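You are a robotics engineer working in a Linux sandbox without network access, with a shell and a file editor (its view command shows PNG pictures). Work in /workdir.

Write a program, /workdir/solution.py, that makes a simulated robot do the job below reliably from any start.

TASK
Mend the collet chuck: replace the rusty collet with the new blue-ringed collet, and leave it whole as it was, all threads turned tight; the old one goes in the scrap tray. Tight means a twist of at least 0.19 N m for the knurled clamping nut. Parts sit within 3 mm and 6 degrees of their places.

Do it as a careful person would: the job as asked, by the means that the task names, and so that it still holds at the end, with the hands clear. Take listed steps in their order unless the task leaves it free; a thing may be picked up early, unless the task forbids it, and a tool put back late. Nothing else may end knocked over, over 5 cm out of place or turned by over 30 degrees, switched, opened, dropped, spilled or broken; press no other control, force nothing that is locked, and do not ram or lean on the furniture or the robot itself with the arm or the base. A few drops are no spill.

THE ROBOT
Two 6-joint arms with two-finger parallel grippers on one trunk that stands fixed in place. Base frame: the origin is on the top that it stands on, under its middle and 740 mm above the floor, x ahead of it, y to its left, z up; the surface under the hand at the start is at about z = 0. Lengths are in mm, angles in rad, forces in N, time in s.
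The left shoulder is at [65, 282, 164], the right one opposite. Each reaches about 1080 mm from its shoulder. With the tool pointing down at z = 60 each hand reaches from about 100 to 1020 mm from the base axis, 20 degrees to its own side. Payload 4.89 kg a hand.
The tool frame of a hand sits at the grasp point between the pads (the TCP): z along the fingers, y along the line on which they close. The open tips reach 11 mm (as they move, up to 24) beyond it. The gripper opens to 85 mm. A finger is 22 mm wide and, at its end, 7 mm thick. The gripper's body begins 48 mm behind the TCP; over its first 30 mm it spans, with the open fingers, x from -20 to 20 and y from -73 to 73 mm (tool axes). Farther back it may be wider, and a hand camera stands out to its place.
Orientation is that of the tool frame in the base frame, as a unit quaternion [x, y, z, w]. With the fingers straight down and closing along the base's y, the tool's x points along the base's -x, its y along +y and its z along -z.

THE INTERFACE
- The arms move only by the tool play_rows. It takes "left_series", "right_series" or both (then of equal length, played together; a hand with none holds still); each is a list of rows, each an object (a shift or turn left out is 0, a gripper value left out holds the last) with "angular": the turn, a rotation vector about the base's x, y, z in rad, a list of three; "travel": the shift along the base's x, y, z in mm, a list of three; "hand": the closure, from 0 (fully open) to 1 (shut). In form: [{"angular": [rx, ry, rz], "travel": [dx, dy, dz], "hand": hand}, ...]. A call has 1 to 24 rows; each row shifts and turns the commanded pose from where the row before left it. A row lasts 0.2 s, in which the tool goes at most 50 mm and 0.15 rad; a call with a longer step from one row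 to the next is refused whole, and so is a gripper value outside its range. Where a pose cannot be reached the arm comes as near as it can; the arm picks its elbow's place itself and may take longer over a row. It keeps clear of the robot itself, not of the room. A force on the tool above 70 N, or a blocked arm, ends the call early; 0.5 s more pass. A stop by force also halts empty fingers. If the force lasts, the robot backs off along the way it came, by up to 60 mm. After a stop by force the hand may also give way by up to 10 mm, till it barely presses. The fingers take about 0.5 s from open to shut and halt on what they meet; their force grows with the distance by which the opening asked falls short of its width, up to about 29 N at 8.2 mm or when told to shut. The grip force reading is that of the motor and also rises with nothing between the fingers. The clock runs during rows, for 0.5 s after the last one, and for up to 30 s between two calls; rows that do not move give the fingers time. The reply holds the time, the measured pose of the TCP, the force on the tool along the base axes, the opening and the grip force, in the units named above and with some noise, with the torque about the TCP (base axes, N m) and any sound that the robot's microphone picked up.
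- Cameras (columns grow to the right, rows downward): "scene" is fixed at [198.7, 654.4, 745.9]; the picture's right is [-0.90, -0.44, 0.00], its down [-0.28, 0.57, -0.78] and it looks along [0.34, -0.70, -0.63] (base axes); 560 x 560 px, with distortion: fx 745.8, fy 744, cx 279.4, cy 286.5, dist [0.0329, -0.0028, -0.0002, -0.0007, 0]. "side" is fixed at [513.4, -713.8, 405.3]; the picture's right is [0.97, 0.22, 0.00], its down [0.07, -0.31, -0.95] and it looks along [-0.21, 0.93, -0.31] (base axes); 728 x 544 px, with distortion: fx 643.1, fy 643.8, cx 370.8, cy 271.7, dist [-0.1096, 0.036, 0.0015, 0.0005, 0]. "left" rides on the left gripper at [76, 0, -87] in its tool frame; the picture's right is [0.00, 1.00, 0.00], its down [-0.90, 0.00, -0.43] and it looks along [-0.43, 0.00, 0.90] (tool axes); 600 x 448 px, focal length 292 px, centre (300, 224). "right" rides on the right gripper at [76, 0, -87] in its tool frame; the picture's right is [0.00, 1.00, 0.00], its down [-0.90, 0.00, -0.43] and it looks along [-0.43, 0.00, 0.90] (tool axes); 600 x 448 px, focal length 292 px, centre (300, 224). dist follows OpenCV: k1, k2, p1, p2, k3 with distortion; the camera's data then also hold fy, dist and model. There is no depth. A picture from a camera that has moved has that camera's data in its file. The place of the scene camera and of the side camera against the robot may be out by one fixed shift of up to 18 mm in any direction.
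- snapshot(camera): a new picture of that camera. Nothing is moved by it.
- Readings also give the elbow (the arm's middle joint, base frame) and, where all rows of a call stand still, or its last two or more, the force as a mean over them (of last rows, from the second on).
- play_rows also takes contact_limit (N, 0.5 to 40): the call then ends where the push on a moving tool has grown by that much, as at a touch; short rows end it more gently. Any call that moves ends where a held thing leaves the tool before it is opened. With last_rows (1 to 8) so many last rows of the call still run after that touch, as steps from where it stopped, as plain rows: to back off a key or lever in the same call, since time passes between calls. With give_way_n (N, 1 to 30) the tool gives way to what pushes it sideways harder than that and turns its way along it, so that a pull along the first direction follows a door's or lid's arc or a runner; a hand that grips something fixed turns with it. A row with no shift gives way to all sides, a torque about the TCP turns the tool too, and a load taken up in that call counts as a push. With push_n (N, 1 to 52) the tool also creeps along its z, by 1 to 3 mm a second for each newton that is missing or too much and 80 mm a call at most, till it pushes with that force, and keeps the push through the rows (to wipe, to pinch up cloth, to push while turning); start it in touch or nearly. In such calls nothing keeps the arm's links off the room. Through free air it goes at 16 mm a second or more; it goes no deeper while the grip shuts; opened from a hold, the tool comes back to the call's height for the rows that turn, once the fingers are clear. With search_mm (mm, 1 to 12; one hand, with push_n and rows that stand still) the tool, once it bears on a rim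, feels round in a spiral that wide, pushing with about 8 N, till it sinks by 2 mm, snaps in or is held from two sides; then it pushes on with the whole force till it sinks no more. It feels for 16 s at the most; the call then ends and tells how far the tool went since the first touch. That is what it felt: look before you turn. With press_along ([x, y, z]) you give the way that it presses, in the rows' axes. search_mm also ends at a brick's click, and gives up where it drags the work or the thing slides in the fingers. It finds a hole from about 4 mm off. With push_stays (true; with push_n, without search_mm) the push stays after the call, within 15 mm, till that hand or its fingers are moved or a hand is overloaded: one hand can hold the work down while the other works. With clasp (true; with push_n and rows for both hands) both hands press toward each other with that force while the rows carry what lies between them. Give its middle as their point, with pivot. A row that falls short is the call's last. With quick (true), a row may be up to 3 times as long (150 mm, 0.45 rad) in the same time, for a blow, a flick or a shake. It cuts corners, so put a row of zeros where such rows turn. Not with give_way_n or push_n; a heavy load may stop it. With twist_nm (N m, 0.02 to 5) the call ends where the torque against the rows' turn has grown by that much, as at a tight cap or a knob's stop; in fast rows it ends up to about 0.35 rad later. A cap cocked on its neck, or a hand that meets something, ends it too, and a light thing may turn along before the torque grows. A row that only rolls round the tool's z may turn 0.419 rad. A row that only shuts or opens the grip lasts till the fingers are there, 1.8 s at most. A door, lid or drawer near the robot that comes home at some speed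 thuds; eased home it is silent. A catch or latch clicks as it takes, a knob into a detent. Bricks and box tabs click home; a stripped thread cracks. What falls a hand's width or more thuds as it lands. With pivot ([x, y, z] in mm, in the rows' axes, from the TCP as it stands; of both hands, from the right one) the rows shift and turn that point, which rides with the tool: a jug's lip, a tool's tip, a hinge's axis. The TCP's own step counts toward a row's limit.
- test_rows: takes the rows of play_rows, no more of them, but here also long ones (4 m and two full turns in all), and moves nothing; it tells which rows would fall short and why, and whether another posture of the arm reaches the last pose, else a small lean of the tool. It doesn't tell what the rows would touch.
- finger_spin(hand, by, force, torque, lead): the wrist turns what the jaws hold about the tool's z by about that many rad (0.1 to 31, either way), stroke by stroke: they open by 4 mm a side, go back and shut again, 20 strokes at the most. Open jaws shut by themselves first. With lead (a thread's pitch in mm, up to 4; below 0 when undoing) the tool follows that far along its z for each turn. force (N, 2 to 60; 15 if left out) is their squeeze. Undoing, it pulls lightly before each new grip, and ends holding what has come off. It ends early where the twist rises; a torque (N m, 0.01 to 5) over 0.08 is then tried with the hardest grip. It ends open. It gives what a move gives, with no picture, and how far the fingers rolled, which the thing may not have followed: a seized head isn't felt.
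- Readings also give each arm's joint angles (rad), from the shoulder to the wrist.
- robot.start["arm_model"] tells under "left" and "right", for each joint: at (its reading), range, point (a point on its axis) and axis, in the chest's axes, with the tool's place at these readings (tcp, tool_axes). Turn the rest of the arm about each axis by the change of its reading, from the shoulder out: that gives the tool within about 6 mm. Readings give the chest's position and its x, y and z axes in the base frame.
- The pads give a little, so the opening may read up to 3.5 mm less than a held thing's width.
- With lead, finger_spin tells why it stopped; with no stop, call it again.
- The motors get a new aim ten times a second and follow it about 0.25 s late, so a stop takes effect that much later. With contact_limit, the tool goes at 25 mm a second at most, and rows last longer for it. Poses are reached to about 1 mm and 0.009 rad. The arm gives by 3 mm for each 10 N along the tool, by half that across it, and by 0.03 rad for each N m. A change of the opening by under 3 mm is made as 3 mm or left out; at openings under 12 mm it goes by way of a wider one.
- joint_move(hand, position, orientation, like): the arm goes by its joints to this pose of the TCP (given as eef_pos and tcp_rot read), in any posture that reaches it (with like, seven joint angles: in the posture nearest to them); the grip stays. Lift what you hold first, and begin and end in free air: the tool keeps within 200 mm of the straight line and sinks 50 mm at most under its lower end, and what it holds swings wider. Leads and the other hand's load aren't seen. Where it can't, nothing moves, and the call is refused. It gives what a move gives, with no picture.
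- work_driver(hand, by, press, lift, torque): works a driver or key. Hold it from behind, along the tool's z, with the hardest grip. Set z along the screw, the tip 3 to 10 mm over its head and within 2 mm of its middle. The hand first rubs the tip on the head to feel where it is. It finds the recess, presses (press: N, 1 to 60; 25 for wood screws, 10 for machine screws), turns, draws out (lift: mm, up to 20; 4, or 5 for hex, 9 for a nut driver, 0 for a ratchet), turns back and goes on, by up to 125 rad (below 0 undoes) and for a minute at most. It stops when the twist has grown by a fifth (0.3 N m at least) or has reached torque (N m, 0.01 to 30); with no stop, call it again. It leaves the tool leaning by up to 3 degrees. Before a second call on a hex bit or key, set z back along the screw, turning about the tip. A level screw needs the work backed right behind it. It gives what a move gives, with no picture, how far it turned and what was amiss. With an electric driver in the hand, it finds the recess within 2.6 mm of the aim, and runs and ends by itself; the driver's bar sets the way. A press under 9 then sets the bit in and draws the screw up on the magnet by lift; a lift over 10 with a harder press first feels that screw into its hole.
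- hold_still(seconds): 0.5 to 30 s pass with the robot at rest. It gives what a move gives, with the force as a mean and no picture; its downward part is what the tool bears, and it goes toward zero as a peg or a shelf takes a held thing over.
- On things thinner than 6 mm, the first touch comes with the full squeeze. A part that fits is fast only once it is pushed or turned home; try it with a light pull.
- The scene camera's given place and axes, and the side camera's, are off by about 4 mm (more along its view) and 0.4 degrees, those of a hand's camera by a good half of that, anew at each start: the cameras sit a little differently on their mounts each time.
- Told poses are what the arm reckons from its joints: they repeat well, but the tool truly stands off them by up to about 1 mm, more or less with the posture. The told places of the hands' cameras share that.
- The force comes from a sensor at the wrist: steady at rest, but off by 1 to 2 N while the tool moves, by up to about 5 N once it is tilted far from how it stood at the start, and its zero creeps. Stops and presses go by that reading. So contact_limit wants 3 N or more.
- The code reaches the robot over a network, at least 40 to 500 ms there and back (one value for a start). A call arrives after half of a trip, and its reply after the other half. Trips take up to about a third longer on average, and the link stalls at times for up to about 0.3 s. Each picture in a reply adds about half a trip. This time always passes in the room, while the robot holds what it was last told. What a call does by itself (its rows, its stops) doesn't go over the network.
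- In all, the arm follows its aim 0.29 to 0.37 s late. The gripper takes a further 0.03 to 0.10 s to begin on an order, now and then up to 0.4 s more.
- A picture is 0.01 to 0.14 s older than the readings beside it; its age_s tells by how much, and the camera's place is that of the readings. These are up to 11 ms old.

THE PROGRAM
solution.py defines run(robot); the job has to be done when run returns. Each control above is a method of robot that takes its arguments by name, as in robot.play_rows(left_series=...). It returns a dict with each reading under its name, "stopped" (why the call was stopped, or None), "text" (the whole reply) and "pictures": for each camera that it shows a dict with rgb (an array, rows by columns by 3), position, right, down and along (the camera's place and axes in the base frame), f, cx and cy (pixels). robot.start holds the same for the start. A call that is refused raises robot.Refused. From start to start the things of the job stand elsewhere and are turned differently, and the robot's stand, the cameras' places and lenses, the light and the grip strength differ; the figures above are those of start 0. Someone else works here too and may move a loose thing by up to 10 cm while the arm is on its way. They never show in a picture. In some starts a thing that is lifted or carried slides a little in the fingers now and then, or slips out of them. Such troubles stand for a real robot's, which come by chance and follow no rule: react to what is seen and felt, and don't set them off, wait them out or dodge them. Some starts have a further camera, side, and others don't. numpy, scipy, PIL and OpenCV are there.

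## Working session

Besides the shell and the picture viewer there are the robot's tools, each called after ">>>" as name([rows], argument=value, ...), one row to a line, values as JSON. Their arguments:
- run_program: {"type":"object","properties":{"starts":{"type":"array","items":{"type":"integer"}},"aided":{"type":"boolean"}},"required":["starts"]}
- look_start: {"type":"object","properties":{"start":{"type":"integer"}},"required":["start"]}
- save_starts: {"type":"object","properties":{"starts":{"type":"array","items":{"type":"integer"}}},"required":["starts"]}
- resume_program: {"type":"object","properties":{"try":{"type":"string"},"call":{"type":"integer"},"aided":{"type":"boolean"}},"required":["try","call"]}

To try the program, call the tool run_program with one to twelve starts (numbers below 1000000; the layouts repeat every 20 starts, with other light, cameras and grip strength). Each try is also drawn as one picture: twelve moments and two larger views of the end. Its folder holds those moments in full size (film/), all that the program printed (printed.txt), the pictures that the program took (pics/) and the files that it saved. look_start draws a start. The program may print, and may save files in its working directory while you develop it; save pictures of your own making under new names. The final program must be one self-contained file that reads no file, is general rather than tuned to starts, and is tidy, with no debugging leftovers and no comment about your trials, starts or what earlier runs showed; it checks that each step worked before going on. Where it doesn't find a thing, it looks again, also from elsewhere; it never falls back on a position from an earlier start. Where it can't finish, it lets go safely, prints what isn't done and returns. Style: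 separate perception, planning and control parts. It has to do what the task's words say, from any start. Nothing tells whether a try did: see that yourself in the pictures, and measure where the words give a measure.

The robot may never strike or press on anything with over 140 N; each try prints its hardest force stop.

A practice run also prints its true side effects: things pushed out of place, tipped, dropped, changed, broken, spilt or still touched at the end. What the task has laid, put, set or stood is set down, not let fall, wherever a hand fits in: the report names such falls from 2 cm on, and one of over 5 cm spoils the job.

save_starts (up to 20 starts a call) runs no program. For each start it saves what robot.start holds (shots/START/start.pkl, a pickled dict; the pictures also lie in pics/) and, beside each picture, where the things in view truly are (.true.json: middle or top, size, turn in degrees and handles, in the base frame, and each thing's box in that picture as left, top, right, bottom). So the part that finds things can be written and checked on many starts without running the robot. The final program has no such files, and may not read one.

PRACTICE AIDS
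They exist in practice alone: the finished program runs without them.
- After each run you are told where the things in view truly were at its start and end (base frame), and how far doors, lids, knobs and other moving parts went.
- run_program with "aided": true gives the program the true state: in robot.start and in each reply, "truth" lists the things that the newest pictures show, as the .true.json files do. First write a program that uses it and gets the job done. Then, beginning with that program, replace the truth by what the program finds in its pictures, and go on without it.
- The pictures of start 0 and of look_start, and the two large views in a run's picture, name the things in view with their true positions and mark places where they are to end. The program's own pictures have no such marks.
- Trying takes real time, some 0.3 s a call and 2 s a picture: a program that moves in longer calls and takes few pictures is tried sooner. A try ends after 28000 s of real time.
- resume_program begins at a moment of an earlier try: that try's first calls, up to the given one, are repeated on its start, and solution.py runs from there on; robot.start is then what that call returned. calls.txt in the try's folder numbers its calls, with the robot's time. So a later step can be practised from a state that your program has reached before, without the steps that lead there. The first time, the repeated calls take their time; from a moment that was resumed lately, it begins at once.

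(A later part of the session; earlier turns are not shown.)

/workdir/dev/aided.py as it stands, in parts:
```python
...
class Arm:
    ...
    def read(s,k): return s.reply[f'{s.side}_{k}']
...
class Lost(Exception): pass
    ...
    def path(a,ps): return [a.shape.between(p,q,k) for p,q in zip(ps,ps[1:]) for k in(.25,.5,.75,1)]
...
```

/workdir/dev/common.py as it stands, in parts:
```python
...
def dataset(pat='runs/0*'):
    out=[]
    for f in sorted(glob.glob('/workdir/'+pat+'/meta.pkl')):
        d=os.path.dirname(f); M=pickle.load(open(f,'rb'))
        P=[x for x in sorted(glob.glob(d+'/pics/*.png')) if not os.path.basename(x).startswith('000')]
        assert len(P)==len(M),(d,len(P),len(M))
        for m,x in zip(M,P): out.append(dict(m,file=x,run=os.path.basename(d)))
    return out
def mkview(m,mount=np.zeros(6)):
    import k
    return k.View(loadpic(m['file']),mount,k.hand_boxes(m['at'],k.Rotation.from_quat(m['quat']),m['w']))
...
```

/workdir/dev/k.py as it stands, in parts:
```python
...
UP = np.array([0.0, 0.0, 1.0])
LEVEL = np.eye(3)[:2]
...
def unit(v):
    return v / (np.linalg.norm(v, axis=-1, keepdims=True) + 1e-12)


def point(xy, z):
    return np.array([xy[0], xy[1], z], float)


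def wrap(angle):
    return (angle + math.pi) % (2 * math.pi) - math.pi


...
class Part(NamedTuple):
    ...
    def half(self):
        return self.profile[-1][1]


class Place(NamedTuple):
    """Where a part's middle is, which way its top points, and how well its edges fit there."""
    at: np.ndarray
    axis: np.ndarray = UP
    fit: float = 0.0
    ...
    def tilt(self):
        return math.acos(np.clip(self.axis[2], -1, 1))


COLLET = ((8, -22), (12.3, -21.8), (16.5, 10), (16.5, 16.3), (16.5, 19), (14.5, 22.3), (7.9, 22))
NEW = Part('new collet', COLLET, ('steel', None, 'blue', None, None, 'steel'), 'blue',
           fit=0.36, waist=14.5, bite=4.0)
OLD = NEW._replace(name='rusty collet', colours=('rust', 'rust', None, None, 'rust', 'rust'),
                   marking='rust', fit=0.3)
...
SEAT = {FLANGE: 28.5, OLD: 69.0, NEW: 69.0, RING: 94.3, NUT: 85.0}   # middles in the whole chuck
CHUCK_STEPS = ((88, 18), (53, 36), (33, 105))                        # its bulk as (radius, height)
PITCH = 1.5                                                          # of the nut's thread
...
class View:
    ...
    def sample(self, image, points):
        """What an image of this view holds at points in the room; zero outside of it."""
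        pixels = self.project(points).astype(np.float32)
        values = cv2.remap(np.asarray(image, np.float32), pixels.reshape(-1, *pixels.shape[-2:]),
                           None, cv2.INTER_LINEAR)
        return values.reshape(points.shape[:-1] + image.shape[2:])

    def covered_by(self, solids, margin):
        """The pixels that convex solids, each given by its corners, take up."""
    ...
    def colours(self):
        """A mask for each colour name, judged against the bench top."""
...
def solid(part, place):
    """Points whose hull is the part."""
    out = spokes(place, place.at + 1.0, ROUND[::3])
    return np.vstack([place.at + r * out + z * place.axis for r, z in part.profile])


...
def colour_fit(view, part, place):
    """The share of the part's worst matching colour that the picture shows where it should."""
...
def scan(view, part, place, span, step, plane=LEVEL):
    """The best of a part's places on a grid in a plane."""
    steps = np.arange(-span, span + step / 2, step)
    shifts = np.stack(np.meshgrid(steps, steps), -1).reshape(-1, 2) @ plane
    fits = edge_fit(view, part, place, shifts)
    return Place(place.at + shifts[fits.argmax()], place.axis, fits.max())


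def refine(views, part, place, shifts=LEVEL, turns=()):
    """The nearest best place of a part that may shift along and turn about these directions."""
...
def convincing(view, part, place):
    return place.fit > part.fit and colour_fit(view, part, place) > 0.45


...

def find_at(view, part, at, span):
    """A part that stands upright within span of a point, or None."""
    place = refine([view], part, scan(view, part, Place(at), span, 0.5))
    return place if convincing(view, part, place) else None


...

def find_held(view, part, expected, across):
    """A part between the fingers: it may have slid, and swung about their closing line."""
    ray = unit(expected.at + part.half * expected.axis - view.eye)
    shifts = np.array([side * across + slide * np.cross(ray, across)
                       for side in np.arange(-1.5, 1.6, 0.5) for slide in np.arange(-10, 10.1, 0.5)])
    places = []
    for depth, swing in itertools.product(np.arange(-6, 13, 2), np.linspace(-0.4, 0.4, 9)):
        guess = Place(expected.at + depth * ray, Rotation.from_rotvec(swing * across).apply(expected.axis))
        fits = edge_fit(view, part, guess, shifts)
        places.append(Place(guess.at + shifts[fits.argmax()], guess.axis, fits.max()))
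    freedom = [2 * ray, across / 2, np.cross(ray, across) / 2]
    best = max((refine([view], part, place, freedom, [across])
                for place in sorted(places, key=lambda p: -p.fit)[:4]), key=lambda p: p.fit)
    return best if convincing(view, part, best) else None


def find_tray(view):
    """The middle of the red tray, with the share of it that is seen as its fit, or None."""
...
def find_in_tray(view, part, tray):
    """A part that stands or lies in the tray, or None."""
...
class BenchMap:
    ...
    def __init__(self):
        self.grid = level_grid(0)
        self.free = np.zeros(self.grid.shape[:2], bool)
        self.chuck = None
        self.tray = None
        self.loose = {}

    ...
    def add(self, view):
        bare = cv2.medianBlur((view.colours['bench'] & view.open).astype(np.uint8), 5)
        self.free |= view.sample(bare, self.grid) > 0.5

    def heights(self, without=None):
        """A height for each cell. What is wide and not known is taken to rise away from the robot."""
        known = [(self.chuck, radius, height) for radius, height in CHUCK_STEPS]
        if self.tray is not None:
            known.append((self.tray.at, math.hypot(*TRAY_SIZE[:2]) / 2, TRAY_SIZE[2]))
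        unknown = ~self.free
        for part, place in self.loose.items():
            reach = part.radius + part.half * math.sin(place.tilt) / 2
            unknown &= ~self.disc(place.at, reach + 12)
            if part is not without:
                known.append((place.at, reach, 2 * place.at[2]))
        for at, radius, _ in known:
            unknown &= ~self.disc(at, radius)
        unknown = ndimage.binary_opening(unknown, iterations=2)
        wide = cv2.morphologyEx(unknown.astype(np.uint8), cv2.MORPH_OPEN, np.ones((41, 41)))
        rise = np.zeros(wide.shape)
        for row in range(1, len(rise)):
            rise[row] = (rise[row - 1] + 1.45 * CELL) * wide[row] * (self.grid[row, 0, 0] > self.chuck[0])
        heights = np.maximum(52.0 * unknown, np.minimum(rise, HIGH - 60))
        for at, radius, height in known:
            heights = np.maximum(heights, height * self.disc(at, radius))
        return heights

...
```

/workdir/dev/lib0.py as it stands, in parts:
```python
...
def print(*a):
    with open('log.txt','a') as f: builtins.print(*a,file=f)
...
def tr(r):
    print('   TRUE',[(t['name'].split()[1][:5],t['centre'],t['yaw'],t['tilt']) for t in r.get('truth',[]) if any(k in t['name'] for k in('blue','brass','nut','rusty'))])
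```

```bash
cd /workdir && cat dev/aided.py dev/lib0.py dev/m.py; ls runs
```

```text
import pickle, builtins
def log(*a):
    with open('log.txt','a') as f: builtins.print(*a,file=f)
META=[]; TRUE={}
KEY={'blue':'new','brass':'ring','nut':'nut','rusty':'old','tray':'tray','leaflet':'leaf','green':'green','yellow':'yellow'}
def note(r):
    out={}
    for t in r.get('truth',[]):
        for k,v in KEY.items():
            if k in t['name'] and 'centre' in t: TRUE[v]=t; out[v]=t
    return out
def C(n): return np.array(TRUE[n]['centre'])
class Arm:
    def __init__(s,robot,side):
        s.robot,s.side,s.reply=robot,side,robot.start
        s.shape=ArmShape(robot.start['arm_model'][side],np.array(robot.start['chest position']))
    def read(s,k): return s.reply[f'{s.side}_{k}']
    @property
    def rotation(s): return Rotation.from_quat(s.read('tcp_rot'))
    @property
    def pose(s):
        yaw,pitch,_=(s.rotation*TOOL_DOWN.inv()).as_euler('ZYX')
        return Pose(np.array(s.read('eef_pos')),yaw,pitch)
    def show(s,tag):
        ex=[x[:110] for x in s.reply['text'].split('\n') if not x.startswith(('left_','right_','chest','t:','left joints','head','right joints'))]
        log(s.side[0],tag,s.reply['t'],s.read('eef_pos'),round(s.pose.yaw,2),'F',s.read('contact_force'),'w',s.read('gripper_width'),ex or '')
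    def play(s,rows,tag='',**kw):
        for i in range(0,len(rows),24):
            s.reply=s.robot.play_rows(**{s.side+'_series':rows[i:i+24]},**kw)
            if s.reply['stopped']: break
        s.show(tag); return s.reply['stopped']
    def move(s,goal,width=None,step=30):
        st=s.pose
        n=max(2,math.ceil(1.5*max(np.linalg.norm(goal.at-st.at)/step,(abs(s.shape.roll(goal)-s.shape.roll(st))+abs(s.shape.heading(goal.at)-s.shape.heading(st.at))+abs(goal.pitch-st.pitch))/0.135)))
        at,R=st.at,s.rotation; rows=[]
        for k in np.arange(1,n+1)/n:
            p=s.shape.between(st,goal,k*k*(3-2*k))
            rows.append(dict(travel=(p.at-at).tolist(),angular=(p.rotation*R.inv()).as_rotvec().tolist())); at,R=p.at,p.rotation
        if width is not None: rows[0]['hand']=1-width/85
        return s.play(rows+[{}],'mv')
    def grip(s,w): s.play([dict(hand=1-w/85)],'grip')
    def lower(s,d,lim=4,step=2):
        n=math.ceil(d/step); return s.play([dict(travel=[0,0,-d/n])]*n,'lower',contact_limit=lim)
    def look(s,tag):
        r=s.robot.snapshot(camera=s.side); t=note(r)
        META.append(dict(tag=tag,side=s.side,truth=t,known=dict(TRUE),at=s.pose.at,quat=s.read('tcp_rot'),w=s.read('gripper_width')))
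        pickle.dump(META,open('meta.pkl','wb'))
        log('  LOOK',tag,{k:(v['centre'],v['tilt']) for k,v in t.items() if k in('new','old','ring','nut','tray')})
def parks(a):
    for ang in np.radians([-75,-55,-35,-15,5,25,45]):
        for r in (270,340,430):
            for z in (340,480):
                at=point(a.base[:2]+r*np.array([math.cos(ang),a.sign*math.sin(ang)]),z)
                p=Pose(at,a.heading(at)); L=a.links(p)
                if L and a.room(p)>10 and max(max(abs(l[0][1]),abs(l[1][1]))+l[2] for l in L)<700: yield p,L
class Lost(Exception): pass
def run(robot):
    note(robot.start)
    A={s:Arm(robot,s) for s in('left','right')}
    other={'left':A['right'],'right':A['left']}
    P={s:list(parks(A[s].shape)) for s in A}
    def path(a,ps): return [a.shape.between(p,q,k) for p,q in zip(ps,ps[1:]) for k in(.25,.5,.75,1)]
    def go(a,*ps,**kw):
        o=other[a.side]; w=path(a,[a.pose]+list(ps))
        sc=lambda L:min(a.shape.room(p,L) for p in w)
        free=min(25,sc([]))
        if sc(o.shape.links(o.pose))<free-10:
            mine=a.shape.links(a.pose)
            b=max(P[o.side],key=lambda q:min(60,sc(q[1]),min(o.shape.room(p,mine) for p in path(o,[o.pose,q[0]])))-0.001*np.linalg.norm(q[0].at-o.pose.at))
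            log('park',free,sc(b[1])); 
            if sc(b[1])>sc(o.shape.links(o.pose)): o.move(b[0])
        for p in ps:
            if a.move(p,**kw): raise Lost(a)
    def travel(a,p,z=165,**kw):
        go(a,a.pose.at_height(max(z,a.pose.at[2])),p.at_height(max(z,p.at[2])),p,**kw)
    def obst(skip):
        O=[(C(k)[:2],r) for k,r in(('new',17),('green',17),('yellow',17),('nut',29),('ring',21),('tray',85)) if k in TRUE and k not in skip]
        O+=[(c[:2],85)]+[(c[:2]+[20,y],30) for y in range(160,360,20)]
        y=np.radians(TRUE['leaf']['yaw']); u=np.array([np.cos(y),np.sin(y)]); v=np.array([-u[1],u[0]])
        return O+[(C('leaf')[:2]+u*t-v*90,10) for t in range(-210,211,20)]
    def clear(xy,skip=()): return min(np.linalg.norm(xy-o)-r for o,r in obst(skip))
    def best(arms,at,skip):
        def sc(a,yaw):
            d=np.array([-np.sin(yaw),np.cos(yaw)])*38
            return min(30,a.shape.room(Pose(at,yaw))+10,*(clear(at[:2]+k*d,skip)-10 for k in(-1,1) if skip))-2*abs(wrap(yaw))
        return max(((a,a.shape.heading(at)+r) for a in arms for r in np.linspace(-2.8,2.8,15)),key=lambda t:sc(*t))
    for a in A.values():
        a.move(a.pose.at_height(max(a.pose.at[2],340)))
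    for a in A.values():
        a.move(Pose(np.array([380,a.shape.sign*200.,340]),0,0.4))
    for a in A.values(): a.look('survey')
    for a in A.values():
        a.move(Pose(np.array([330,a.shape.sign*130.,340]),0,0)); a.look('survey2')
    c=C('nut'); 
    W,_=best(A.values(),point(C('tray'),60),())
    def spot():
        return max((c[:2]+[x,y] for x in range(-200,200,20) for y in range(-240,240,20)),key=lambda p:min(65,clear(p),W.shape.room(Pose(point(p,30)))+30)-0.02*np.linalg.norm(p-c[:2])-100*(p[0]<60))
    def fetch(a,n,z,w):
        for i in range(3):
            p=C(n); a,yaw=best([a] if a else A.values(),point(p,z),(n,))
            travel(a,Pose(point(p,z+50),yaw),width=85); a.look('over_'+n)
            if np.linalg.norm(C(n)-p)<5: break
        go(a,Pose(point(C(n),z),yaw),width=w,step=15); a.grip(0); a.look('held0_'+n); go(a,a.pose.at_height(165)); return a
    try:
        for yaw in (1.6,-1.4,0):
            travel(W,Pose(point(c,150),W.shape.heading(c)+yaw if yaw else 0)); W.look('chuck')
        go(W,Pose(point(c,96)),step=15)
        todo=27
        for i in range(10):
            W.reply=robot.finger_spin(hand=W.side,by=-max(todo,2.5),lead=-1.5,force=30); W.show('spin')
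            todo+=float(W.reply['fingers rolled'])
            if W.reply['stopped']: break
            if todo<0.5:
                W.grip(0)
                if not W.play([dict(travel=[0,0,1.5])]*5,'pull',contact_limit=10): break
                W.grip(72)
        go(W,W.pose.at_height(150),step=12)
        p=spot(); travel(W,Pose(point(p,60)),150); W.look('held_nut'); W.lower(45); W.grip(85); go(W,W.pose.at_height(150))
        travel(W,Pose(point(c,145)),145); W.look('chuck_ring'); go(W,Pose(point(c,112.5)),width=60,step=10); W.grip(0)
        p=spot(); travel(W,Pose(point(p,45)),140); W.look('held_ring'); W.lower(30,3,1.5); W.grip(60); go(W,W.pose.at_height(140))
        travel(W,Pose(point(c,140)),140); W.look('chuck_old'); go(W,Pose(point(c,103)),width=55,step=10); W.grip(0); go(W,W.pose.at_height(160),step=12)
        _,yaw=best([W],point(C('tray'),60),())
        travel(W,Pose(point(C('tray'),200),yaw)); W.look('over_tray')
        travel(W,Pose(point(C('tray'),85),yaw)); W.look('held_old'); W.lower(40,3); W.grip(55); go(W,W.pose.at_height(160)); W.look('tray_done')
        N=fetch(None,'new',55,65)
        travel(N,Pose(point(c,155))); N.look('held_new'); N.lower(65,5,3); N.grip(60); go(N,N.pose.at_height(140)); N.look('chuck_new')
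        fetch(W,'ring',24.5,65)
        travel(W,Pose(point(c,135)),140); W.look('held_ring'); W.lower(30,3,1.5); W.grip(60); go(W,W.pose.at_height(145)); W.look('chuck_ring')
        fetch(W,'nut',30,85)
        travel(W,Pose(point(c,145)),150); W.look('held_nut'); W.lower(50,5,3)
        for i in range(5):
            W.reply=robot.finger_spin(hand=W.side,by=31,lead=1.5,force=30,torque=0.4); W.show('spin')
            if W.reply['stopped']: break
        go(W,W.pose.at_height(150),width=85); W.look('chuck')
    except Lost as e:
        a=e.args[0]; log('LOST'); a.look('lost'); a.move(a.pose.at_height(200),width=85); a.look('lost')
import numpy as np, pickle
from scipy.spatial.transform import Rotation as Rot
import builtins
def print(*a):
    with open('log.txt','a') as f: builtins.print(*a,file=f)
DOWN=Rot.from_quat([0,1,0,0])
def ori(yaw=0,pitch=0):
    return Rot.from_euler('z',yaw)*Rot.from_euler('y',pitch)*DOWN
class A:
    def __init__(s,robot,side):
        s.r=robot; s.side=side; s.last=robot.start
    @property
    def p(s): return np.array(s.last[s.side+'_eef_pos'])
    @property
    def R(s): return Rot.from_quat(s.last[s.side+'_tcp_rot'])
    def show(s,tag,full=False):
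        l=s.last; k=s.side
        print(tag,'t',l['t'],l[k+'_eef_pos'],np.round((s.R*DOWN.inv()).as_euler('ZYX'),3),'F',l[k+'_contact_force'],'T',l[k+'_torque'],'w',l[k+'_gripper_width'],l[k+'_gripper_force'],'j6',l[k+'_joint angles'][-1],(l['stopped'] or '')[:90])
        ex=[x for x in l['text'].split('\n') if not x.startswith(('left_','right_','chest','t:','left joints','stopped','right joints'))]
        if ex: print('    TEXT',ex)
        if full: print(l['text'],list(l.keys()),list(l.get('pictures',{})))
    def rows(s,rows,**kw):
        s.last=s.r.play_rows(**{s.side+'_series':rows},**kw); return s.last
    def go(s,p,R=None,hand=None,step=45,tag='go',still=0,**kw):
        d=np.array(p,float)-s.p
        w=np.zeros(3) if R is None else (R*s.R.inv()).as_rotvec()
        n=max(1,int(np.ceil(max(np.linalg.norm(d)/step,np.linalg.norm(w)/0.14))))
        rows=[dict(travel=(d/n).tolist(),angular=(w/n).tolist()) for i in range(n)]+[{} for _ in range(still)]
        if hand is not None: rows[0]['hand']=hand
        for i in range(0,len(rows),24):
            s.rows(rows[i:i+24],**kw)
            if s.last['stopped']: break
        s.show(tag+str(np.round(p,1)))
    def grip(s,h):
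        s.rows([dict(hand=h)]); s.show('grip')
    def snap(s,cam=None):
        r=s.r.snapshot(camera=cam or s.side); return r
def truth(r,name):
    for t in r.get('truth',[]):
        if name in t['name'] and 'centre' in t: return t
def tr(r):
    print('   TRUE',[(t['name'].split()[1][:5],t['centre'],t['yaw'],t['tilt']) for t in r.get('truth',[]) if any(k in t['name'] for k in('blue','brass','nut','rusty'))])
#!/usr/bin/env python3
# usage: m.py out cols scale files...
import sys,cv2,numpy as np,os
out,cols,sc=sys.argv[1],int(sys.argv[2]),float(sys.argv[3])
ims=[]
W,H=int(600*sc),int(448*sc)
for f in sys.argv[4:]:
    crop=None
    if '@' in f: f,crop=f.split('@'); crop=list(map(int,crop.split(',')))
    im=cv2.imread(f)
    if crop: im=im[crop[1]:crop[3],crop[0]:crop[2]]
    k=min(W/im.shape[1],H/im.shape[0])
    im=cv2.resize(im,(min(W,int(im.shape[1]*k)),min(H,int(im.shape[0]*k))),interpolation=cv2.INTER_AREA if k<1 else cv2.INTER_CUBIC)
    c=np.zeros((H,W,3),np.uint8); c[:im.shape[0],:im.shape[1]]=im
    p=f.split('/'); lab=(p[1].split('_')[-1][5:]+':' if p[0]=='runs' else '')+os.path.basename(f)[:-4]
    cv2.putText(c,lab,(3,14),0,0.45,(0,255,255),1)
    ims.append(c)
while len(ims)%cols: ims.append(np.zeros_like(ims[0]))
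cv2.imwrite(out,np.vstack([np.hstack(ims[i:i+cols]) for i in range(0,len(ims),cols)]))
002_start0
003_start0
004_start0
005_start0
006_start0
007_start0
008_start1
008_start4
008_start6
009_start4
010_start0
011_start10
011_start13
011_start16
011_start2
011_start3
011_start5
011_start7
011_start8
012_start16
```

View /workdir/start0/pics/000_scene.png

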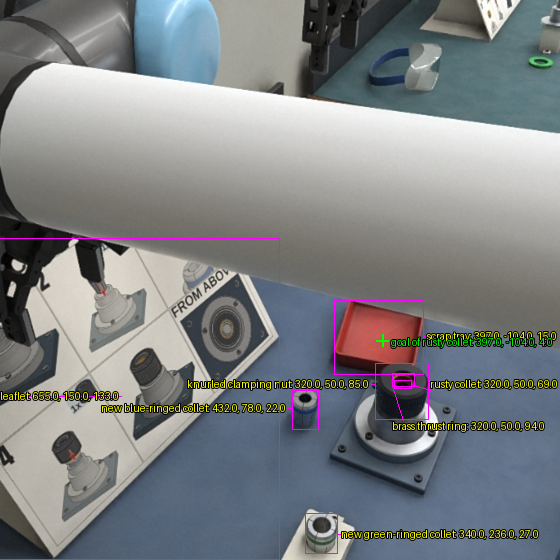

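```bash
cd /workdir && cat runs/011_start2/log.txt | cut -c1-230 | head -120; ls runs/011_start2 runs/011_start2/pics | head -60; cat shots/0/pics/000_scene.true.json | head -c 2500
```

```text
l mv 1.5 [545.6, 132.5, 345.5] 0.0 F [0.1, 0.2, 0.1] w 85.1 
r mv 3.1 [611.8, -314.7, 339.7] 0.0 F [-0.1, 0.7, -0.7] w 85.1 
l mv 5.9 [379.6, 200.5, 339.9] -0.0 F [0.0, -0.9, -1.1] w 85.1 
r mv 9.5 [379.6, -199.7, 340.1] 0.0 F [0.7, 0.6, -0.3] w 85.1 
  LOOK survey {'new': ([167.0, 64.0, 22.0], 0), 'ring': ([320.0, 0.0, 94.0], 0), 'nut': ([320.0, 0.0, 85.0], 0), 'old': ([320.0, 0.0, 69.0], 0), 'tray': ([233.0, -177.0, 15.0], 0)}
  LOOK survey {'new': ([167.0, 64.0, 22.0], 0), 'ring': ([320.0, 0.0, 94.0], 0), 'nut': ([320.0, 0.0, 85.0], 0), 'old': ([320.0, 0.0, 69.0], 0), 'tray': ([233.0, -177.0, 15.0], 0)}
l mv 13.0 [330.5, 129.6, 339.9] -0.0 F [-0.2, 1.1, -0.1] w 85.1 
  LOOK survey2 {'new': ([167.0, 64.0, 22.0], 0), 'ring': ([320.0, 0.0, 94.0], 0), 'nut': ([320.0, 0.0, 85.0], 0), 'old': ([320.0, 0.0, 69.0], 0), 'tray': ([233.0, -177.0, 15.0], 0)}
r mv 16.2 [330.0, -129.9, 339.8] 0.0 F [0.0, -0.2, 0.0] w 85.1 
  LOOK survey2 {'new': ([167.0, 64.0, 22.0], 0), 'ring': ([320.0, 0.0, 94.0], 0), 'nut': ([320.0, 0.0, 85.0], 0), 'old': ([320.0, 0.0, 69.0], 0), 'tray': ([233.0, -177.0, 15.0], 0)}
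park 25 75.62149127374602
l mv 19.3 [412.1, 173.4, 340.0] -0.29 F [-0.7, 0.4, 0.0] w 85.1 
r mv 20.8 [330.0, -130.0, 339.8] 0.0 F [0.0, -0.2, 0.3] w 85.1 
r mv 28.0 [320.3, -0.3, 164.8] 2.34 F [-0.3, 0.3, -0.1] w 85.1 
r mv 29.4 [319.3, 0.5, 149.8] 2.34 F [0.4, 0.1, 0.3] w 85.1 
  LOOK chuck {'new': ([167.0, 64.0, 22.0], 0), 'ring': ([320.0, 0.0, 94.0], 0), 'nut': ([320.0, 0.0, 85.0], 0), 'old': ([320.0, 0.0, 69.0], 0), 'tray': ([233.0, -177.0, 15.0], 0)}
r mv 31.1 [319.2, 0.2, 164.9] 2.34 F [-0.2, 0.4, -0.3] w 85.1 
r mv 39.7 [319.8, 0.2, 165.0] -0.66 F [-0.2, 0.4, 0.0] w 85.1 
r mv 41.1 [319.6, 0.3, 150.1] -0.66 F [-0.2, 0.3, 0.4] w 85.1 
  LOOK chuck {'new': ([167.0, 64.0, 22.0], 0), 'ring': ([320.0, 0.0, 94.0], 0), 'nut': ([320.0, 0.0, 85.0], 0), 'old': ([320.0, 0.0, 69.0], 0), 'tray': ([233.0, -177.0, 15.0], 0)}
r mv 42.8 [319.4, 0.2, 164.7] -0.66 F [-0.2, 0.3, -0.3] w 85.1 
r mv 45.4 [320.2, -0.2, 165.2] 0.0 F [-0.3, 0.2, 0.1] w 85.1 
r mv 46.8 [320.6, 0.0, 149.7] -0.01 F [-0.1, 0.5, 0.4] w 85.1 
  LOOK chuck {'new': ([167.0, 64.0, 22.0], 0), 'ring': ([320.0, 0.0, 94.0], 0), 'nut': ([320.0, 0.0, 85.0], 0), 'old': ([320.0, 0.0, 69.0], 0), 'tray': ([233.0, -177.0, 15.0], 0)}
r mv 49.3 [319.7, -0.4, 96.9] 0.0 F [0.0, 0.3, 0.4] w 85.1 
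r spin 112.4 [319.9, -0.1, 100.0] -2.94 F [0.0, 0.2, 0.1] w 72.8 ['fingers rolled: -12.758', 'strokes: 6']
r spin 178.0 [319.9, -0.3, 103.2] -2.95 F [-0.1, -0.1, 0.1] w 72.8 ['fingers rolled: -12.566', 'strokes: 5']
r spin 195.2 [319.5, -0.4, 107.5] -2.95 F [0.3, 0.2, -3.1] w 57.2 ['fingers rolled: -2.112', 'strokes: 2', 'stopped: it has come off its thread and is still held']
r mv 197.4 [319.5, -0.2, 151.0] -2.95 F [0.0, 0.6, -3.0] w 57.2 
r mv 199.1 [319.5, -0.2, 150.9] -2.95 F [-0.2, 0.6, -2.8] w 57.2 
r mv 208.5 [380.2, -140.3, 151.1] 0.0 F [0.1, 0.6, -2.8] w 57.2 
r mv 210.6 [379.5, -139.5, 59.4] 0.0 F [0.0, 0.3, -2.2] w 57.2 
  LOOK held_nut {'new': ([167.0, 64.0, 22.0], 0), 'ring': ([320.0, 0.0, 94.0], 0), 'nut': ([380.0, -140.0, 47.0], 0), 'old': ([320.0, 0.0, 69.0], 0), 'tray': ([233.0, -177.0, 15.0], 0)}
r lower 214.6 [379.5, -139.5, 31.8] 0.0 F [-0.1, 0.2, -2.1] w 57.2 ['stopped in row 16 (right hand): the force on the tool changed by as much as was asked; the commanded pose now ']
r grip 215.9 [379.5, -139.5, 31.8] 0.0 F [-0.4, 0.2, 0.4] w 84.7 
r mv 218.1 [379.9, -139.5, 150.1] 0.0 F [0.2, 0.5, -0.2] w 84.7 
r mv 219.5 [379.9, -139.5, 150.0] 0.0 F [0.2, 0.4, -0.3] w 84.7 
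r mv 222.2 [319.8, -0.3, 145.4] -0.01 F [0.2, -0.1, -0.2] w 84.7 
r mv 223.6 [319.9, -0.2, 144.4] 0.0 F [0.1, 0.0, 0.5] w 84.7 
  LOOK chuck_ring {'new': ([167.0, 64.0, 22.0], 0), 'ring': ([320.0, 0.0, 94.0], 0), 'nut': ([380.0, -140.0, 19.0], 0), 'old': ([320.0, 0.0, 69.0], 0), 'tray': ([233.0, -177.0, 15.0], 0)}
r mv 225.8 [320.2, -0.1, 112.9] 0.0 F [-0.2, 0.0, 0.9] w 60.1 
r grip 227.9 [320.3, 0.0, 113.2] 0.0 F [-0.2, 0.2, 0.2] w 40.7 
park 25 82.4774620932136
l mv 230.4 [337.9, 224.7, 339.6] -0.2 F [-0.2, 0.7, 0.3] w 85.1 
r mv 231.8 [320.1, -0.1, 140.0] 0.0 F [-0.4, 0.3, -1.0] w 40.7 
r mv 234.4 [459.9, 60.6, 139.1] 0.0 F [0.1, -0.3, -0.5] w 40.7 
r mv 236.4 [460.1, 59.6, 45.6] -0.01 F [0.2, 0.2, -0.4] w 40.7 
  LOOK held_ring {'new': ([167.0, 64.0, 22.0], 0), 'ring': ([460.0, 60.0, 26.0], 1), 'nut': ([380.0, -140.0, 19.0], 0), 'old': ([320.0, 0.0, 69.0], 0), 'tray': ([233.0, -177.0, 15.0], 0)}
r lower 240.7 [460.2, 59.8, 23.7] -0.01 F [0.2, -0.3, 0.6] w 40.7 ['stopped in row 17 (right hand): the force on the tool changed by as much as was asked; the commanded pose now ']
r grip 241.9 [460.2, 59.8, 23.7] -0.01 F [-0.1, 0.1, 0.4] w 60.5 
r mv 244.2 [460.3, 60.1, 140.0] -0.01 F [0.4, 0.4, -0.1] w 60.5 
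r mv 245.6 [460.3, 59.9, 139.8] -0.01 F [0.1, 0.6, -0.3] w 60.1 
r mv 248.2 [320.2, -0.4, 139.6] 0.0 F [0.4, 0.6, 0.0] w 60.1 
r mv 249.6 [319.6, 0.8, 140.6] 0.0 F [0.1, 0.5, -0.1] w 60.5 
  LOOK chuck_old {'new': ([167.0, 64.0, 22.0], 0), 'ring': ([460.0, 60.0, 5.0], 0), 'nut': ([380.0, -140.0, 19.0], 0), 'old': ([320.0, 0.0, 69.0], 0), 'tray': ([233.0, -177.0, 15.0], 0)}
r mv 252.1 [320.2, -0.5, 102.6] 0.0 F [0.1, 0.1, 0.9] w 55.2 
r grip 254.0 [320.1, -0.5, 102.7] -0.0 F [-0.3, 0.7, 0.4] w 32.8 
r mv 256.6 [319.9, -0.7, 159.7] -0.0 F [-0.4, -0.1, -1.8] w 32.8 
r mv 258.1 [320.1, -0.6, 165.3] -0.0 F [0.0, 0.0, -1.3] w 32.8 
r mv 261.1 [232.8, -177.2, 200.1] 0.09 F [-0.2, 0.8, -1.5] w 32.8 
r mv 262.5 [232.9, -177.1, 199.6] 0.09 F [0.1, 0.5, -1.3] w 32.8 
  LOOK over_tray {'new': ([167.0, 64.0, 22.0], 0), 'ring': ([460.0, 60.0, 5.0], 0), 'nut': ([380.0, -140.0, 19.0], 0), 'old': ([233.0, -177.0, 166.0], 0), 'tray': ([233.0, -177.0, 15.0], 0)}
r mv 264.1 [232.9, -177.3, 199.3] 0.09 F [0.2, 0.6, -1.7] w 32.8 
r mv 265.6 [233.2, -177.2, 165.5] 0.09 F [-0.1, 0.6, -0.9] w 32.8 
r mv 267.6 [232.7, -176.4, 85.0] 0.09 F [-0.2, 0.3, -1.3] w 32.8 
  LOOK held_old {'new': ([167.0, 64.0, 22.0], 0), 'ring': ([460.0, 60.0, 5.0], 0), 'nut': ([380.0, -140.0, 19.0], 0), 'old': ([233.0, -177.0, 52.0], 0), 'tray': ([233.0, -177.0, 15.0], 0)}
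r lower 271.5 [233.0, -176.6, 60.0] 0.09 F [0.1, 0.3, -1.2] w 32.8 ['stopped in row 15 (right hand): the force on the tool changed by as much as was asked; the commanded pose now ']
r grip 272.7 [233.0, -176.6, 59.8] 0.08 F [0.0, 0.5, 0.0] w 55.7 
r mv 275.0 [232.8, -176.6, 159.7] 0.08 F [-0.3, 0.7, -0.1] w 55.7 
  LOOK tray_done {'new': ([167.0, 64.0, 22.0], 0), 'ring': ([460.0, 60.0, 5.0], 0), 'nut': ([380.0, -140.0, 19.0], 0), 'old': ([233.0, -177.0, 26.0], 0), 'tray': ([233.0, -177.0, 15.0], 0)}
l mv 276.6 [338.1, 224.5, 339.6] -0.2 F [0.4, 0.5, 0.6] w 85.1 
l mv 281.0 [166.6, 64.0, 164.9] -0.11 F [0.5, 0.7, 1.3] w 85.1 
l mv 282.7 [167.2, 63.6, 105.2] -0.1 F [-0.2, 0.3, 1.0] w 85.1 
  LOOK over_new {'new': ([167.0, 64.0, 22.0], 0), 'ring': ([460.0, 60.0, 5.0], 0), 'nut': ([380.0, -140.0, 19.0], 0), 'old': ([233.0, -177.0, 26.0], 0), 'tray': ([233.0, -177.0, 15.0], 0)}
l mv 285.1 [167.0, 64.0, 55.7] -0.11 F [0.0, 0.3, 1.0] w 65.1 
l grip 287.2 [167.1, 64.1, 55.9] -0.11 F [-0.4, 1.2, 4.4] w 32.3 
  LOOK held0_new {'new': ([167.0, 64.0, 22.0], 0), 'ring': ([460.0, 60.0, 5.0], 0), 'nut': ([380.0, -140.0, 19.0], 0), 'old': ([233.0, -177.0, 26.0], 0), 'tray': ([233.0, -177.0, 15.0], 0)}
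l mv 289.6 [167.0, 64.3, 164.6] -0.11 F [-0.1, 0.6, -1.3] w 32.3 
l mv 291.1 [167.1, 64.3, 164.6] -0.11 F [0.1, 0.5, -1.2] w 32.3 
l mv 293.9 [320.1, 0.1, 165.4] 0.0 F [-0.2, 0.5, -1.0] w 32.3 
l mv 295.3 [320.0, 0.1, 154.7] 0.0 F [0.2, 0.7, -1.1] w 32.3 
  LOOK held_new {'new': ([320.0, 0.0, 121.0], 0), 'ring': ([460.0, 60.0, 5.0], 0), 'nut': ([380.0, -140.0, 19.0], 0), 'old': ([233.0, -177.0, 26.0], 0), 'tray': ([233.0, -177.0, 15.0], 0)}
l lower 300.1 [320.2, -0.3, 102.8] 0.0 F [-0.2, 0.5, -0.6] w 32.3 ['stopped in row 20 (left hand): the force on the tool changed by as much as was asked; the commanded pose now l']
l grip 301.5 [320.2, -0.4, 103.0] 0.0 F [-0.1, 0.7, 1.3] w 60.1 
l mv 303.0 [320.4, -0.3, 139.5] 0.0 F [-0.5, 0.7, 0.5] w 60.1 
  LOOK chuck_new {'new': ([320.0, 0.0, 69.0], 0), 'ring': ([460.0, 60.0, 5.0], 0), 'nut': ([380.0, -140.0, 19.0], 0), 'old': ([233.0, -177.0, 26.0], 0), 'tray': ([233.0, -177.0, 15.0], 0)}
park 25 70.04829531044282
l mv 307.1 [254.4, 141.9, 340.2] -0.56 F [0.1, 0.2, 0.5] w 60.1 
r mv 308.5 [232.6, -176.5, 165.4] 0.08 F [0.3, 0.4, -0.2] w 85.1 
r mv 312.9 [460.8, 60.3, 165.4] -0.14 F [-0.4, 0.0, -0.4] w 85.1 
r mv 314.9 [459.8, 59.6, 73.9] -0.14 F [0.3, 0.2, 0.3] w 85.1 
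  LOOK over_ring {'new': ([320.0, 0.0, 69.0], 0), 'ring': ([502.0, 105.0, 5.0], 0), 'nut': ([380.0, -140.0, 19.0], 0), 'old': ([233.0, -177.0, 26.0], 0), 'tray': ([233.0, -177.0, 15.0], 0)}
r mv 317.2 [459.7, 59.8, 165.8] -0.14 F [0.2, -0.2, 0.2] w 85.1 
r mv 319.0 [501.7, 104.8, 164.6] -0.13 F [-0.4, -0.2, 0.2] w 85.1 
r mv 321.0 [501.9, 104.9, 74.3] -0.12 F [-0.2, 0.3, 0.4] w 85.1 
  LOOK over_ring {'new': ([320.0, 0.0, 69.0], 0), 'ring': ([513.0, 117.0, 5.0], 0), 'nut': ([380.0, -140.0, 19.0], 0), 'old': ([233.0, -177.0, 26.0], 0), 'tray': ([233.0, -177.0, 15.0], 0)}
r mv 323.3 [502.3, 105.0, 164.9] -0.12 F [0.2, 0.0, -0.4] w 85.1 
r mv 324.7 [512.9, 117.0, 165.1] -0.12 F [0.4, 0.2, -0.2] w 85.1 
r mv 326.8 [513.3, 117.2, 74.2] -0.12 F [0.3, 0.5, 0.3] w 85.1 
  LOOK over_ring {'new': ([320.0, 0.0, 69.0], 0), 'ring': ([513.0, 117.0, 5.0], 0), 'nut': ([380.0, -140.0, 19.0], 0), 'old': ([233.0, -177.0, 26.0], 0), 'tray': ([233.0, -177.0, 15.0], 0)}
r mv 329.0 [512.6, 116.7, 25.1] -0.12 F [-0.2, 0.1, 0.2] w 65.1 
r grip 330.6 [512.6, 116.7, 25.0] -0.12 F [0.0, 0.1, 0.2] w 40.5 
  LOOK held0_ring {'new': ([320.0, 0.0, 69.0], 0), 'ring': ([513.0, 117.0, 5.0], 0), 'nut': ([380.0, -140.0, 19.0], 0), 'old': ([233.0, -177.0, 26.0], 0), 'tray': ([233.0, -177.0, 15.0], 0)}
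r mv 333.2 [512.2, 116.8, 165.1] -0.12 F [0.2, 0.2, -0.9] w 40.5 
r mv 334.7 [512.3, 116.8, 165.0] -0.12 F [0.4, 0.5, -1.0] w 40.5 
r mv 338.1 [320.6, -0.1, 139.6] -0.0 F [0.3, 0.6, -0.4] w 40.5 
r mv 339.5 [319.3, 0.5, 135.2] 0.0 F [-0.1, 0.6, -0.2] w 40.5 
  LOOK held_ring {'new': ([320.0, 0.0, 69.0], 0), 'ring': ([320.0, 1.0, 115.0], 0), 'nut': ([380.0, -140.0, 19.0], 0), 'old': ([233.0, -177.0, 26.0], 0), 'tray': ([233.0, -177.0, 15.0], 0)}
r lower 343.6 [319.4, 0.5, 114.4] 0.0 F [-0.4, 0.9, 1.2] w 40.5 ['stopped in row 16 (right hand): the force on the tool changed by as much as was asked; the commanded pose now ']
r grip 344.9 [319.4, 0.5, 114.4] 0.0 F [-0.3, 0.8, 0.8] w 60.5 
r mv 346.3 [319.5, 0.6, 145.0] 0.0 F [0.1, 0.3, -0.5] w 60.5 
  LOOK chuck_ring {'new': ([320.0, 0.0, 69.0], 0), 'ring': ([320.0, 1.0, 94.0], 0), 'nut': ([380.0, -140.0, 19.0], 0), 'old': ([233.0, -177.0, 26.0], 0), 'tray': ([233.0, -177.0, 15.0], 0)}
r mv 347.9 [319.8, 0.4, 165.1] 0.0 F [0.1, 0.2, 0.0] w 85.1 
r mv 350.6 [379.2, -139.8, 165.2] -0.4 F [-0.1, 0.7, 0.1] w 85.1 
r mv 352.6 [380.6, -140.4, 79.9] -0.4 F [0.0, 0.1, 0.6] w 85.1 
  LOOK over_nut {'new': ([320.0, 0.0, 69.0], 0), 'ring': ([320.0, 1.0, 94.0], 0), 'nut': ([380.0, -140.0, 19.0], 0), 'old': ([233.0, -177.0, 26.0], 0), 'tray': ([233.0, -177.0, 15.0], 0)}
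r mv 354.8 [379.9, -139.4, 29.7] -0.4 F [0.5, 0.4, 0.6] w 85.1 
r grip 356.7 [379.9, -139.6, 29.9] -0.4 F [0.3, 0.0, 0.6] w 57.2 
  LOOK held0_nut {'new': ([320.0, 0.0, 69.0], 0), 'ring': ([320.0, 1.0, 94.0], 0), 'nut': ([380.0, -140.0, 19.0], 0), 'old': ([233.0, -177.0, 26.0], 0), 'tray': ([233.0, -177.0, 15.0], 0)}
r mv 359.4 [379.6, -140.0, 165.1] -0.4 F [-0.4, 0.1, -3.2] w 57.2 
runs/011_start2:
calls.txt
film
film.png
log.txt
meta.pkl
pics
printed.txt
solution.py

runs/011_start2/pics:
000_left.json
000_left.png
000_right.json
000_right.png
000_scene.json
000_scene.png
000_side.json
000_side.png
006_left.json
006_left.png
007_right.json
007_right.png
010_left.json
010_left.png
012_right.json
012_right.png
020_right.json
020_right.png
026_right.json
026_right.png
031_right.json
031_right.png
046_right.json
046_right.png
054_right.json
054_right.png
062_right.json
062_right.png
070_right.json
070_right.png
078_right.json
078_right.png
082_right.json
082_right.png
087_right.json
087_right.png
091_left.json
091_left.png
095_left.json
095_left.png
100_left.json
100_left.png
105_left.json
105_left.png
110_right.json
110_right.png
115_right.json
115_right.png
119_right.json
{"time_s": 0.0, "things": [{"name": "new blue-ringed collet", "centre": [432.0, 78.0, 22.0], "size": [33.0, 33.0, 44.0], "yaw": -166.0, "tilt": 0, "foot_top_z": [0.0, 44.0], "box": [292, 390, 318, 429]}, {"name": "brass thrust ring", "centre": [320.0, 50.0, 94.0], "size": [41.0, 41.0, 9.0], "yaw": -90.0, "tilt": 0, "foot_top_z": [90.0, 99.0], "box": [392, 373, 414, 386]}, {"name": "knurled clamping nut", "centre": [320.0, 50.0, 85.0], "size": [58.0, 58.0, 38.0], "yaw": -90.0, "tilt": 0, "foot_top_z": [66.0, 104.0], "box": [375, 363, 428, 419]}, {"name": "rusty collet", "centre": [320.0, 50.0, 69.0], "size":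 [33.0, 33.0, 44.0], "yaw": -90.0, "tilt": 0, "foot_top_z": [47.0, 91.0], "box": [394, 380, 411, 388]}, {"name": "scrap tray", "top": [397.0, -104.0, 4.0], "size": [128.0, 98.0], "yaw": -79.0}, {"name": "leaflet", "centre": [655.0, 150.0, 133.0], "size": [420.0, 193.0, 265.0], "yaw": -99.0, "tilt": 0, "foot_top_z": [0.0, 265.0], "box": [-9, 238, 279, 559]}, {"name": "new yellow-ringed collet", "centre": [340.0, 364.0, 27.0], "size": [33.0, 33.0, 44.0], "yaw": -90.0, "tilt": 0, "foot_top_z": [5.0, 49.0]}, {"name": "new green-ringed collet", "centre": [340.0, 236.0, 27.0], "size": [33.0, 33.0, 44.0], "yaw": -90.0, "tilt": 0, "foot_top_z": [5.0, 49.0], "box": [305, 513, 337, 553]}, {"name": "scrap tray", "centre": [397.0, -104.0, 15.0], "size": [140.0, 110.0, 30.0], "yaw": -79.0, "tilt": 0, "foot_top_z": [0.0, 30.0], "box": [334, 300, 423, 374]}, {"name": "masking tape", "centre": [660.0, 570.0, 13.0], "size": [112.0, 112.0, 25.0], "yaw": -72.0, "tilt": 0, "foot_top_z": [0.0, 25.0]}]}
```

```bash
cd /workdir && python3 - <<'E'
import re
p=open('src/parts.py').read()
p=p.replace("CHUCK_STEPS = ((88, 18), (53, 36), (33, 105))                        # its bulk as (radius, height)","CHUCK_STEPS = ((88, 18), (53, 36), (31, 62), (20, 76))               # its bulk as (radius, height)")
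p=p.replace("""        return self.profile[-1][1]
""","""        return self.profile[-1][1]

    @property
    def opening(self):
        \"\"\"The opening with which fingers come to it and leave it.\"\"\"
        return 2 * self.radius + 27
""")
p=p.replace("""        return math.acos(np.clip(self.axis[2], -1, 1))
""","""        return math.acos(np.clip(self.axis[2], -1, 1))

    def change_to(self, other):
        \"\"\"How far the part has moved from here to there, in mm; a turn counts as at its rim.\"\"\"
        return np.linalg.norm(other.at - self.at) + 20 * np.linalg.norm(other.axis - self.axis)
""")
open('src/parts.py','w').write(p)
h=open('src/head.py').read()
h=h.replace("def wrap(angle):","def level_gap(a, b):\n    return math.hypot(a[0] - b[0], a[1] - b[1])\n\n\ndef wrap(angle):")
open('src/head.py','w').write(h)

f=open('src/find.py').read()
f=f.replace('''def find_at(view, part, at, span):
    """A part that stands upright within span of a point, or None."""
    place = refine([view], part, scan(view, part, Place(at), span, 0.5))
    return place if convincing(view, part, place) else None
''','''def find_on_chuck(view, part, chuck):
    """A part on the chuck's axis, with its height and lean, or None."""
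    seat = Place(point(chuck, SEAT[part]))
    plane = np.array([UP, unit(np.cross(UP, view.eye - seat.at)) / 4])
    place = refine([view], part, scan(view, part, seat, 8, 0.5, plane), plane, LEVEL)
    return place if convincing(view, part, place) else None
''')
open('src/find.py','w').write(f)

s=open('src/plan.py').read()
s=s.replace('''        bare = cv2.medianBlur((view.colours['bench'] & view.open).astype(np.uint8), 5)
        self.free |= view.sample(bare, self.grid) > 0.5
''','''        self.free |= view.sample(bare_bench(view), self.grid) > 0.5
''')
s=s.replace("self.loose = {}","self.parts = {}").replace("self.loose.items()","self.parts.items()")
s=s.replace("known.append((place.at, reach, 2 * place.at[2]))","known.append((place.at, reach, solid(part, place)[:, 2].max()))")
open('src/plan.py','w').write(s)
f=open('src/find.py').read()
f=f.replace('''def find_held(''','''def bare_bench(view):
    """The pixels that show bench top: its colour in wide stretches, unlike printed patches."""
    colour = cv2.medianBlur((view.colours['bench'] & view.open).astype(np.uint8), 5)
    labels, _ = ndimage.label(ndimage.binary_opening(colour, iterations=2))
    sizes = np.bincount(labels.ravel())
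    sizes[0] = 0
    return (sizes > sizes.max() / 3)[labels]


def find_held(''')
open('src/find.py','w').write(f)
t=open('dev/t.py').read().replace('B.loose','B.parts'); open('dev/t.py','w').write(t)
E
cat src/{head,parts,see,find,kin,plan}.py > dev/k.py; python3 dev/t.py
cat > dev/t2.py <<'E'
import sys,time; sys.path.insert(0,'dev')
from common import *; from k import *
D=dataset()
for m in D:
    if m['tag']=='tray_done':
        v=mkview(m); t0=time.time(); tr=find_tray(v); p=find_in_tray(v,OLD,tr); K=m['known']
        print(m['run'],'tray',(tr.at[:2]-K['tray']['centre'][:2]).round(),round(tr.fit,2),'old',None if p is None else ((p.at-K['old']['centre']).round(1),round(p.fit,2),round(p.tilt,1),round(colour_fit(v,OLD,p),2)),round(time.time()-t0,1))
    if m['tag']=='held_old':
        v=mkview(m); K=m['known']; v.open&=~v.covered_by([solid(OLD,Place(np.array(K['old']['centre'])))],10); tr=find_tray(v)
        print(m['run'],'   held: tray',(tr.at[:2]-K['tray']['centre'][:2]).round(),round(tr.fit,2))
    if m['tag']=='over_tray':
        v=mkview(m); tr=find_tray(v); p=find_in_tray(v,OLD,tr); print('      empty:',p)
E
python3 dev/t2.py
```

```text
008_start1 left [136. 147.  56.] 5.5 0.0 room 59 278 [ 331. -626.  640.] 72 t 0.6 tray 3/0.8 1/1.0 2/0.8 1/1.0 11/0.6 16/0.3 C 3 1 3 1
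008_start4 right [ 98. 229.  55.] 1.6 -0.3 room 30 34 [331. 626. 640.] 40 t 0.7 tray 9/0.9 6/1.0 8/0.8 2/0.9 23/0.4 10/0.6 C 3 9 1 8
008_start6 right [ 344. -167.   56.] 0.4 0.0 room 131 307 [331. 626. 640.] 53 t 0.6 tray 7/0.9 7/0.9 11/0.4 1/0.3 C 7 3 7 3
011_start10 right [192. 351.  55.] 2.4 -0.3 room 51 25 [275. 273. 640.] 27 t 0.6 tray 10/0.8 2/1.0 8/0.9 3/1.0 21/0.3 C 4 2 2 2
011_start13 left [141.  18.  55.] 5.9 0.3 room 25 212 [ 331. -626.  640.] 68 t 0.5 tray 13/0.3 2/1.0 7/0.8 4/0.9 19/0.4 C 4 3 3 3
011_start16 left [238.  90.  56.] 5.5 0.0 room 104 179 [ 275. -273.  640.] 39 t 0.5 tray 4/0.4 11/0.4 6/0.9 6/0.7 10/0.6 C 3 1 4 2
011_start2 right [167.  64.  56.] 1.2 0.0 room 38 137 [331. 626. 640.] 74 t 0.4 tray 7/0.9 2/1.0 7/0.9 2/1.0 12/0.7 10/0.9 7/0.6 C 2 2 2 2
011_start3 left [264. 285.  56.] 0.0 0.0 room 33 286 [ 275. -273.  640.] 33 t 0.5 tray 8/0.9 5/1.0 8/0.9 2/1.0 5/0.9 13/0.7 C 4 3 3 3
011_start5 right [299. 114.  56.] 0.8 0.0 room 136 154 [275. 273. 640.] 28 t 0.5 tray 9/0.8 2/0.8 10/0.7 7/0.5 C 6 3 - -
011_start7 right [402.  97.  56.] 0.8 0.0 room 135 218 [304. 331. 640.] 48 t 0.5 tray 8/0.4 2/1.0 12/0.7 1/0.9 13/0.4 10/0.8 C 2 4 3 3
011_start8 right [209. 154.  56.] 1.2 0.0 room 102 60 [275. 273. 640.] 60 t 0.5 tray 15/0.3 4/1.0 5/0.5 4/1.0 10/0.3 6/0.9 C 4 2 3 3
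      empty: None
008_start1    held: tray [-2. -2.] 0.61
008_start1 tray [1. 1.] 0.98 old (array([-0.6,  0.6,  0. ]), np.float64(0.61), 0.0, np.float32(0.98)) 0.4
      empty: None
008_start4    held: tray [1. 0.] 0.63
008_start4 tray [ 1. -3.] 0.98 old (array([ -25.4, -235.7,  -43. ]), np.float64(0.49), 0.0, np.float32(0.14)) 0.5
      empty: None
008_start6    held: tray [-2.  4.] 0.61
008_start6 tray [-2.  4.] 0.94 old (array([-4.9,  2.7,  0. ]), np.float64(0.58), 0.0, np.float32(0.94)) 0.4
      empty: None
011_start2    held: tray [-1.  2.] 0.58
011_start2 tray [2. 2.] 0.99 old (array([0.6, 1.3, 0. ]), np.float64(0.6), 0.0, np.float32(0.97)) 0.5
      empty: None
011_start3    held: tray [ 1. -2.] 0.63
011_start3 tray [ 1. -2.] 0.99 old (array([ 0.2, -2. ,  0. ]), np.float64(0.56), 0.0, np.float32(1.0)) 0.5
      empty: None
011_start5    held: tray [4. 0.] 0.56
011_start5 tray [4. 0.] 0.98 old (array([3.9, 0.9, 0. ]), np.float64(0.56), 0.0, np.float32(0.99)) 0.5
      empty: None
011_start7    held: tray [ 1. -1.] 0.57
011_start7 tray [ 1. -1.] 0.94 old (array([-0.6, -1.7,  0. ]), np.float64(0.61), 0.0, np.float32(0.87)) 0.4
      empty: None
011_start8    held: tray [0. 1.] 0.62
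011_start8 tray [0. 1.] 0.99 old (array([-1.9,  0.4,  0. ]), np.float64(0.57), 0.0, np.float32(1.0)) 0.4
```

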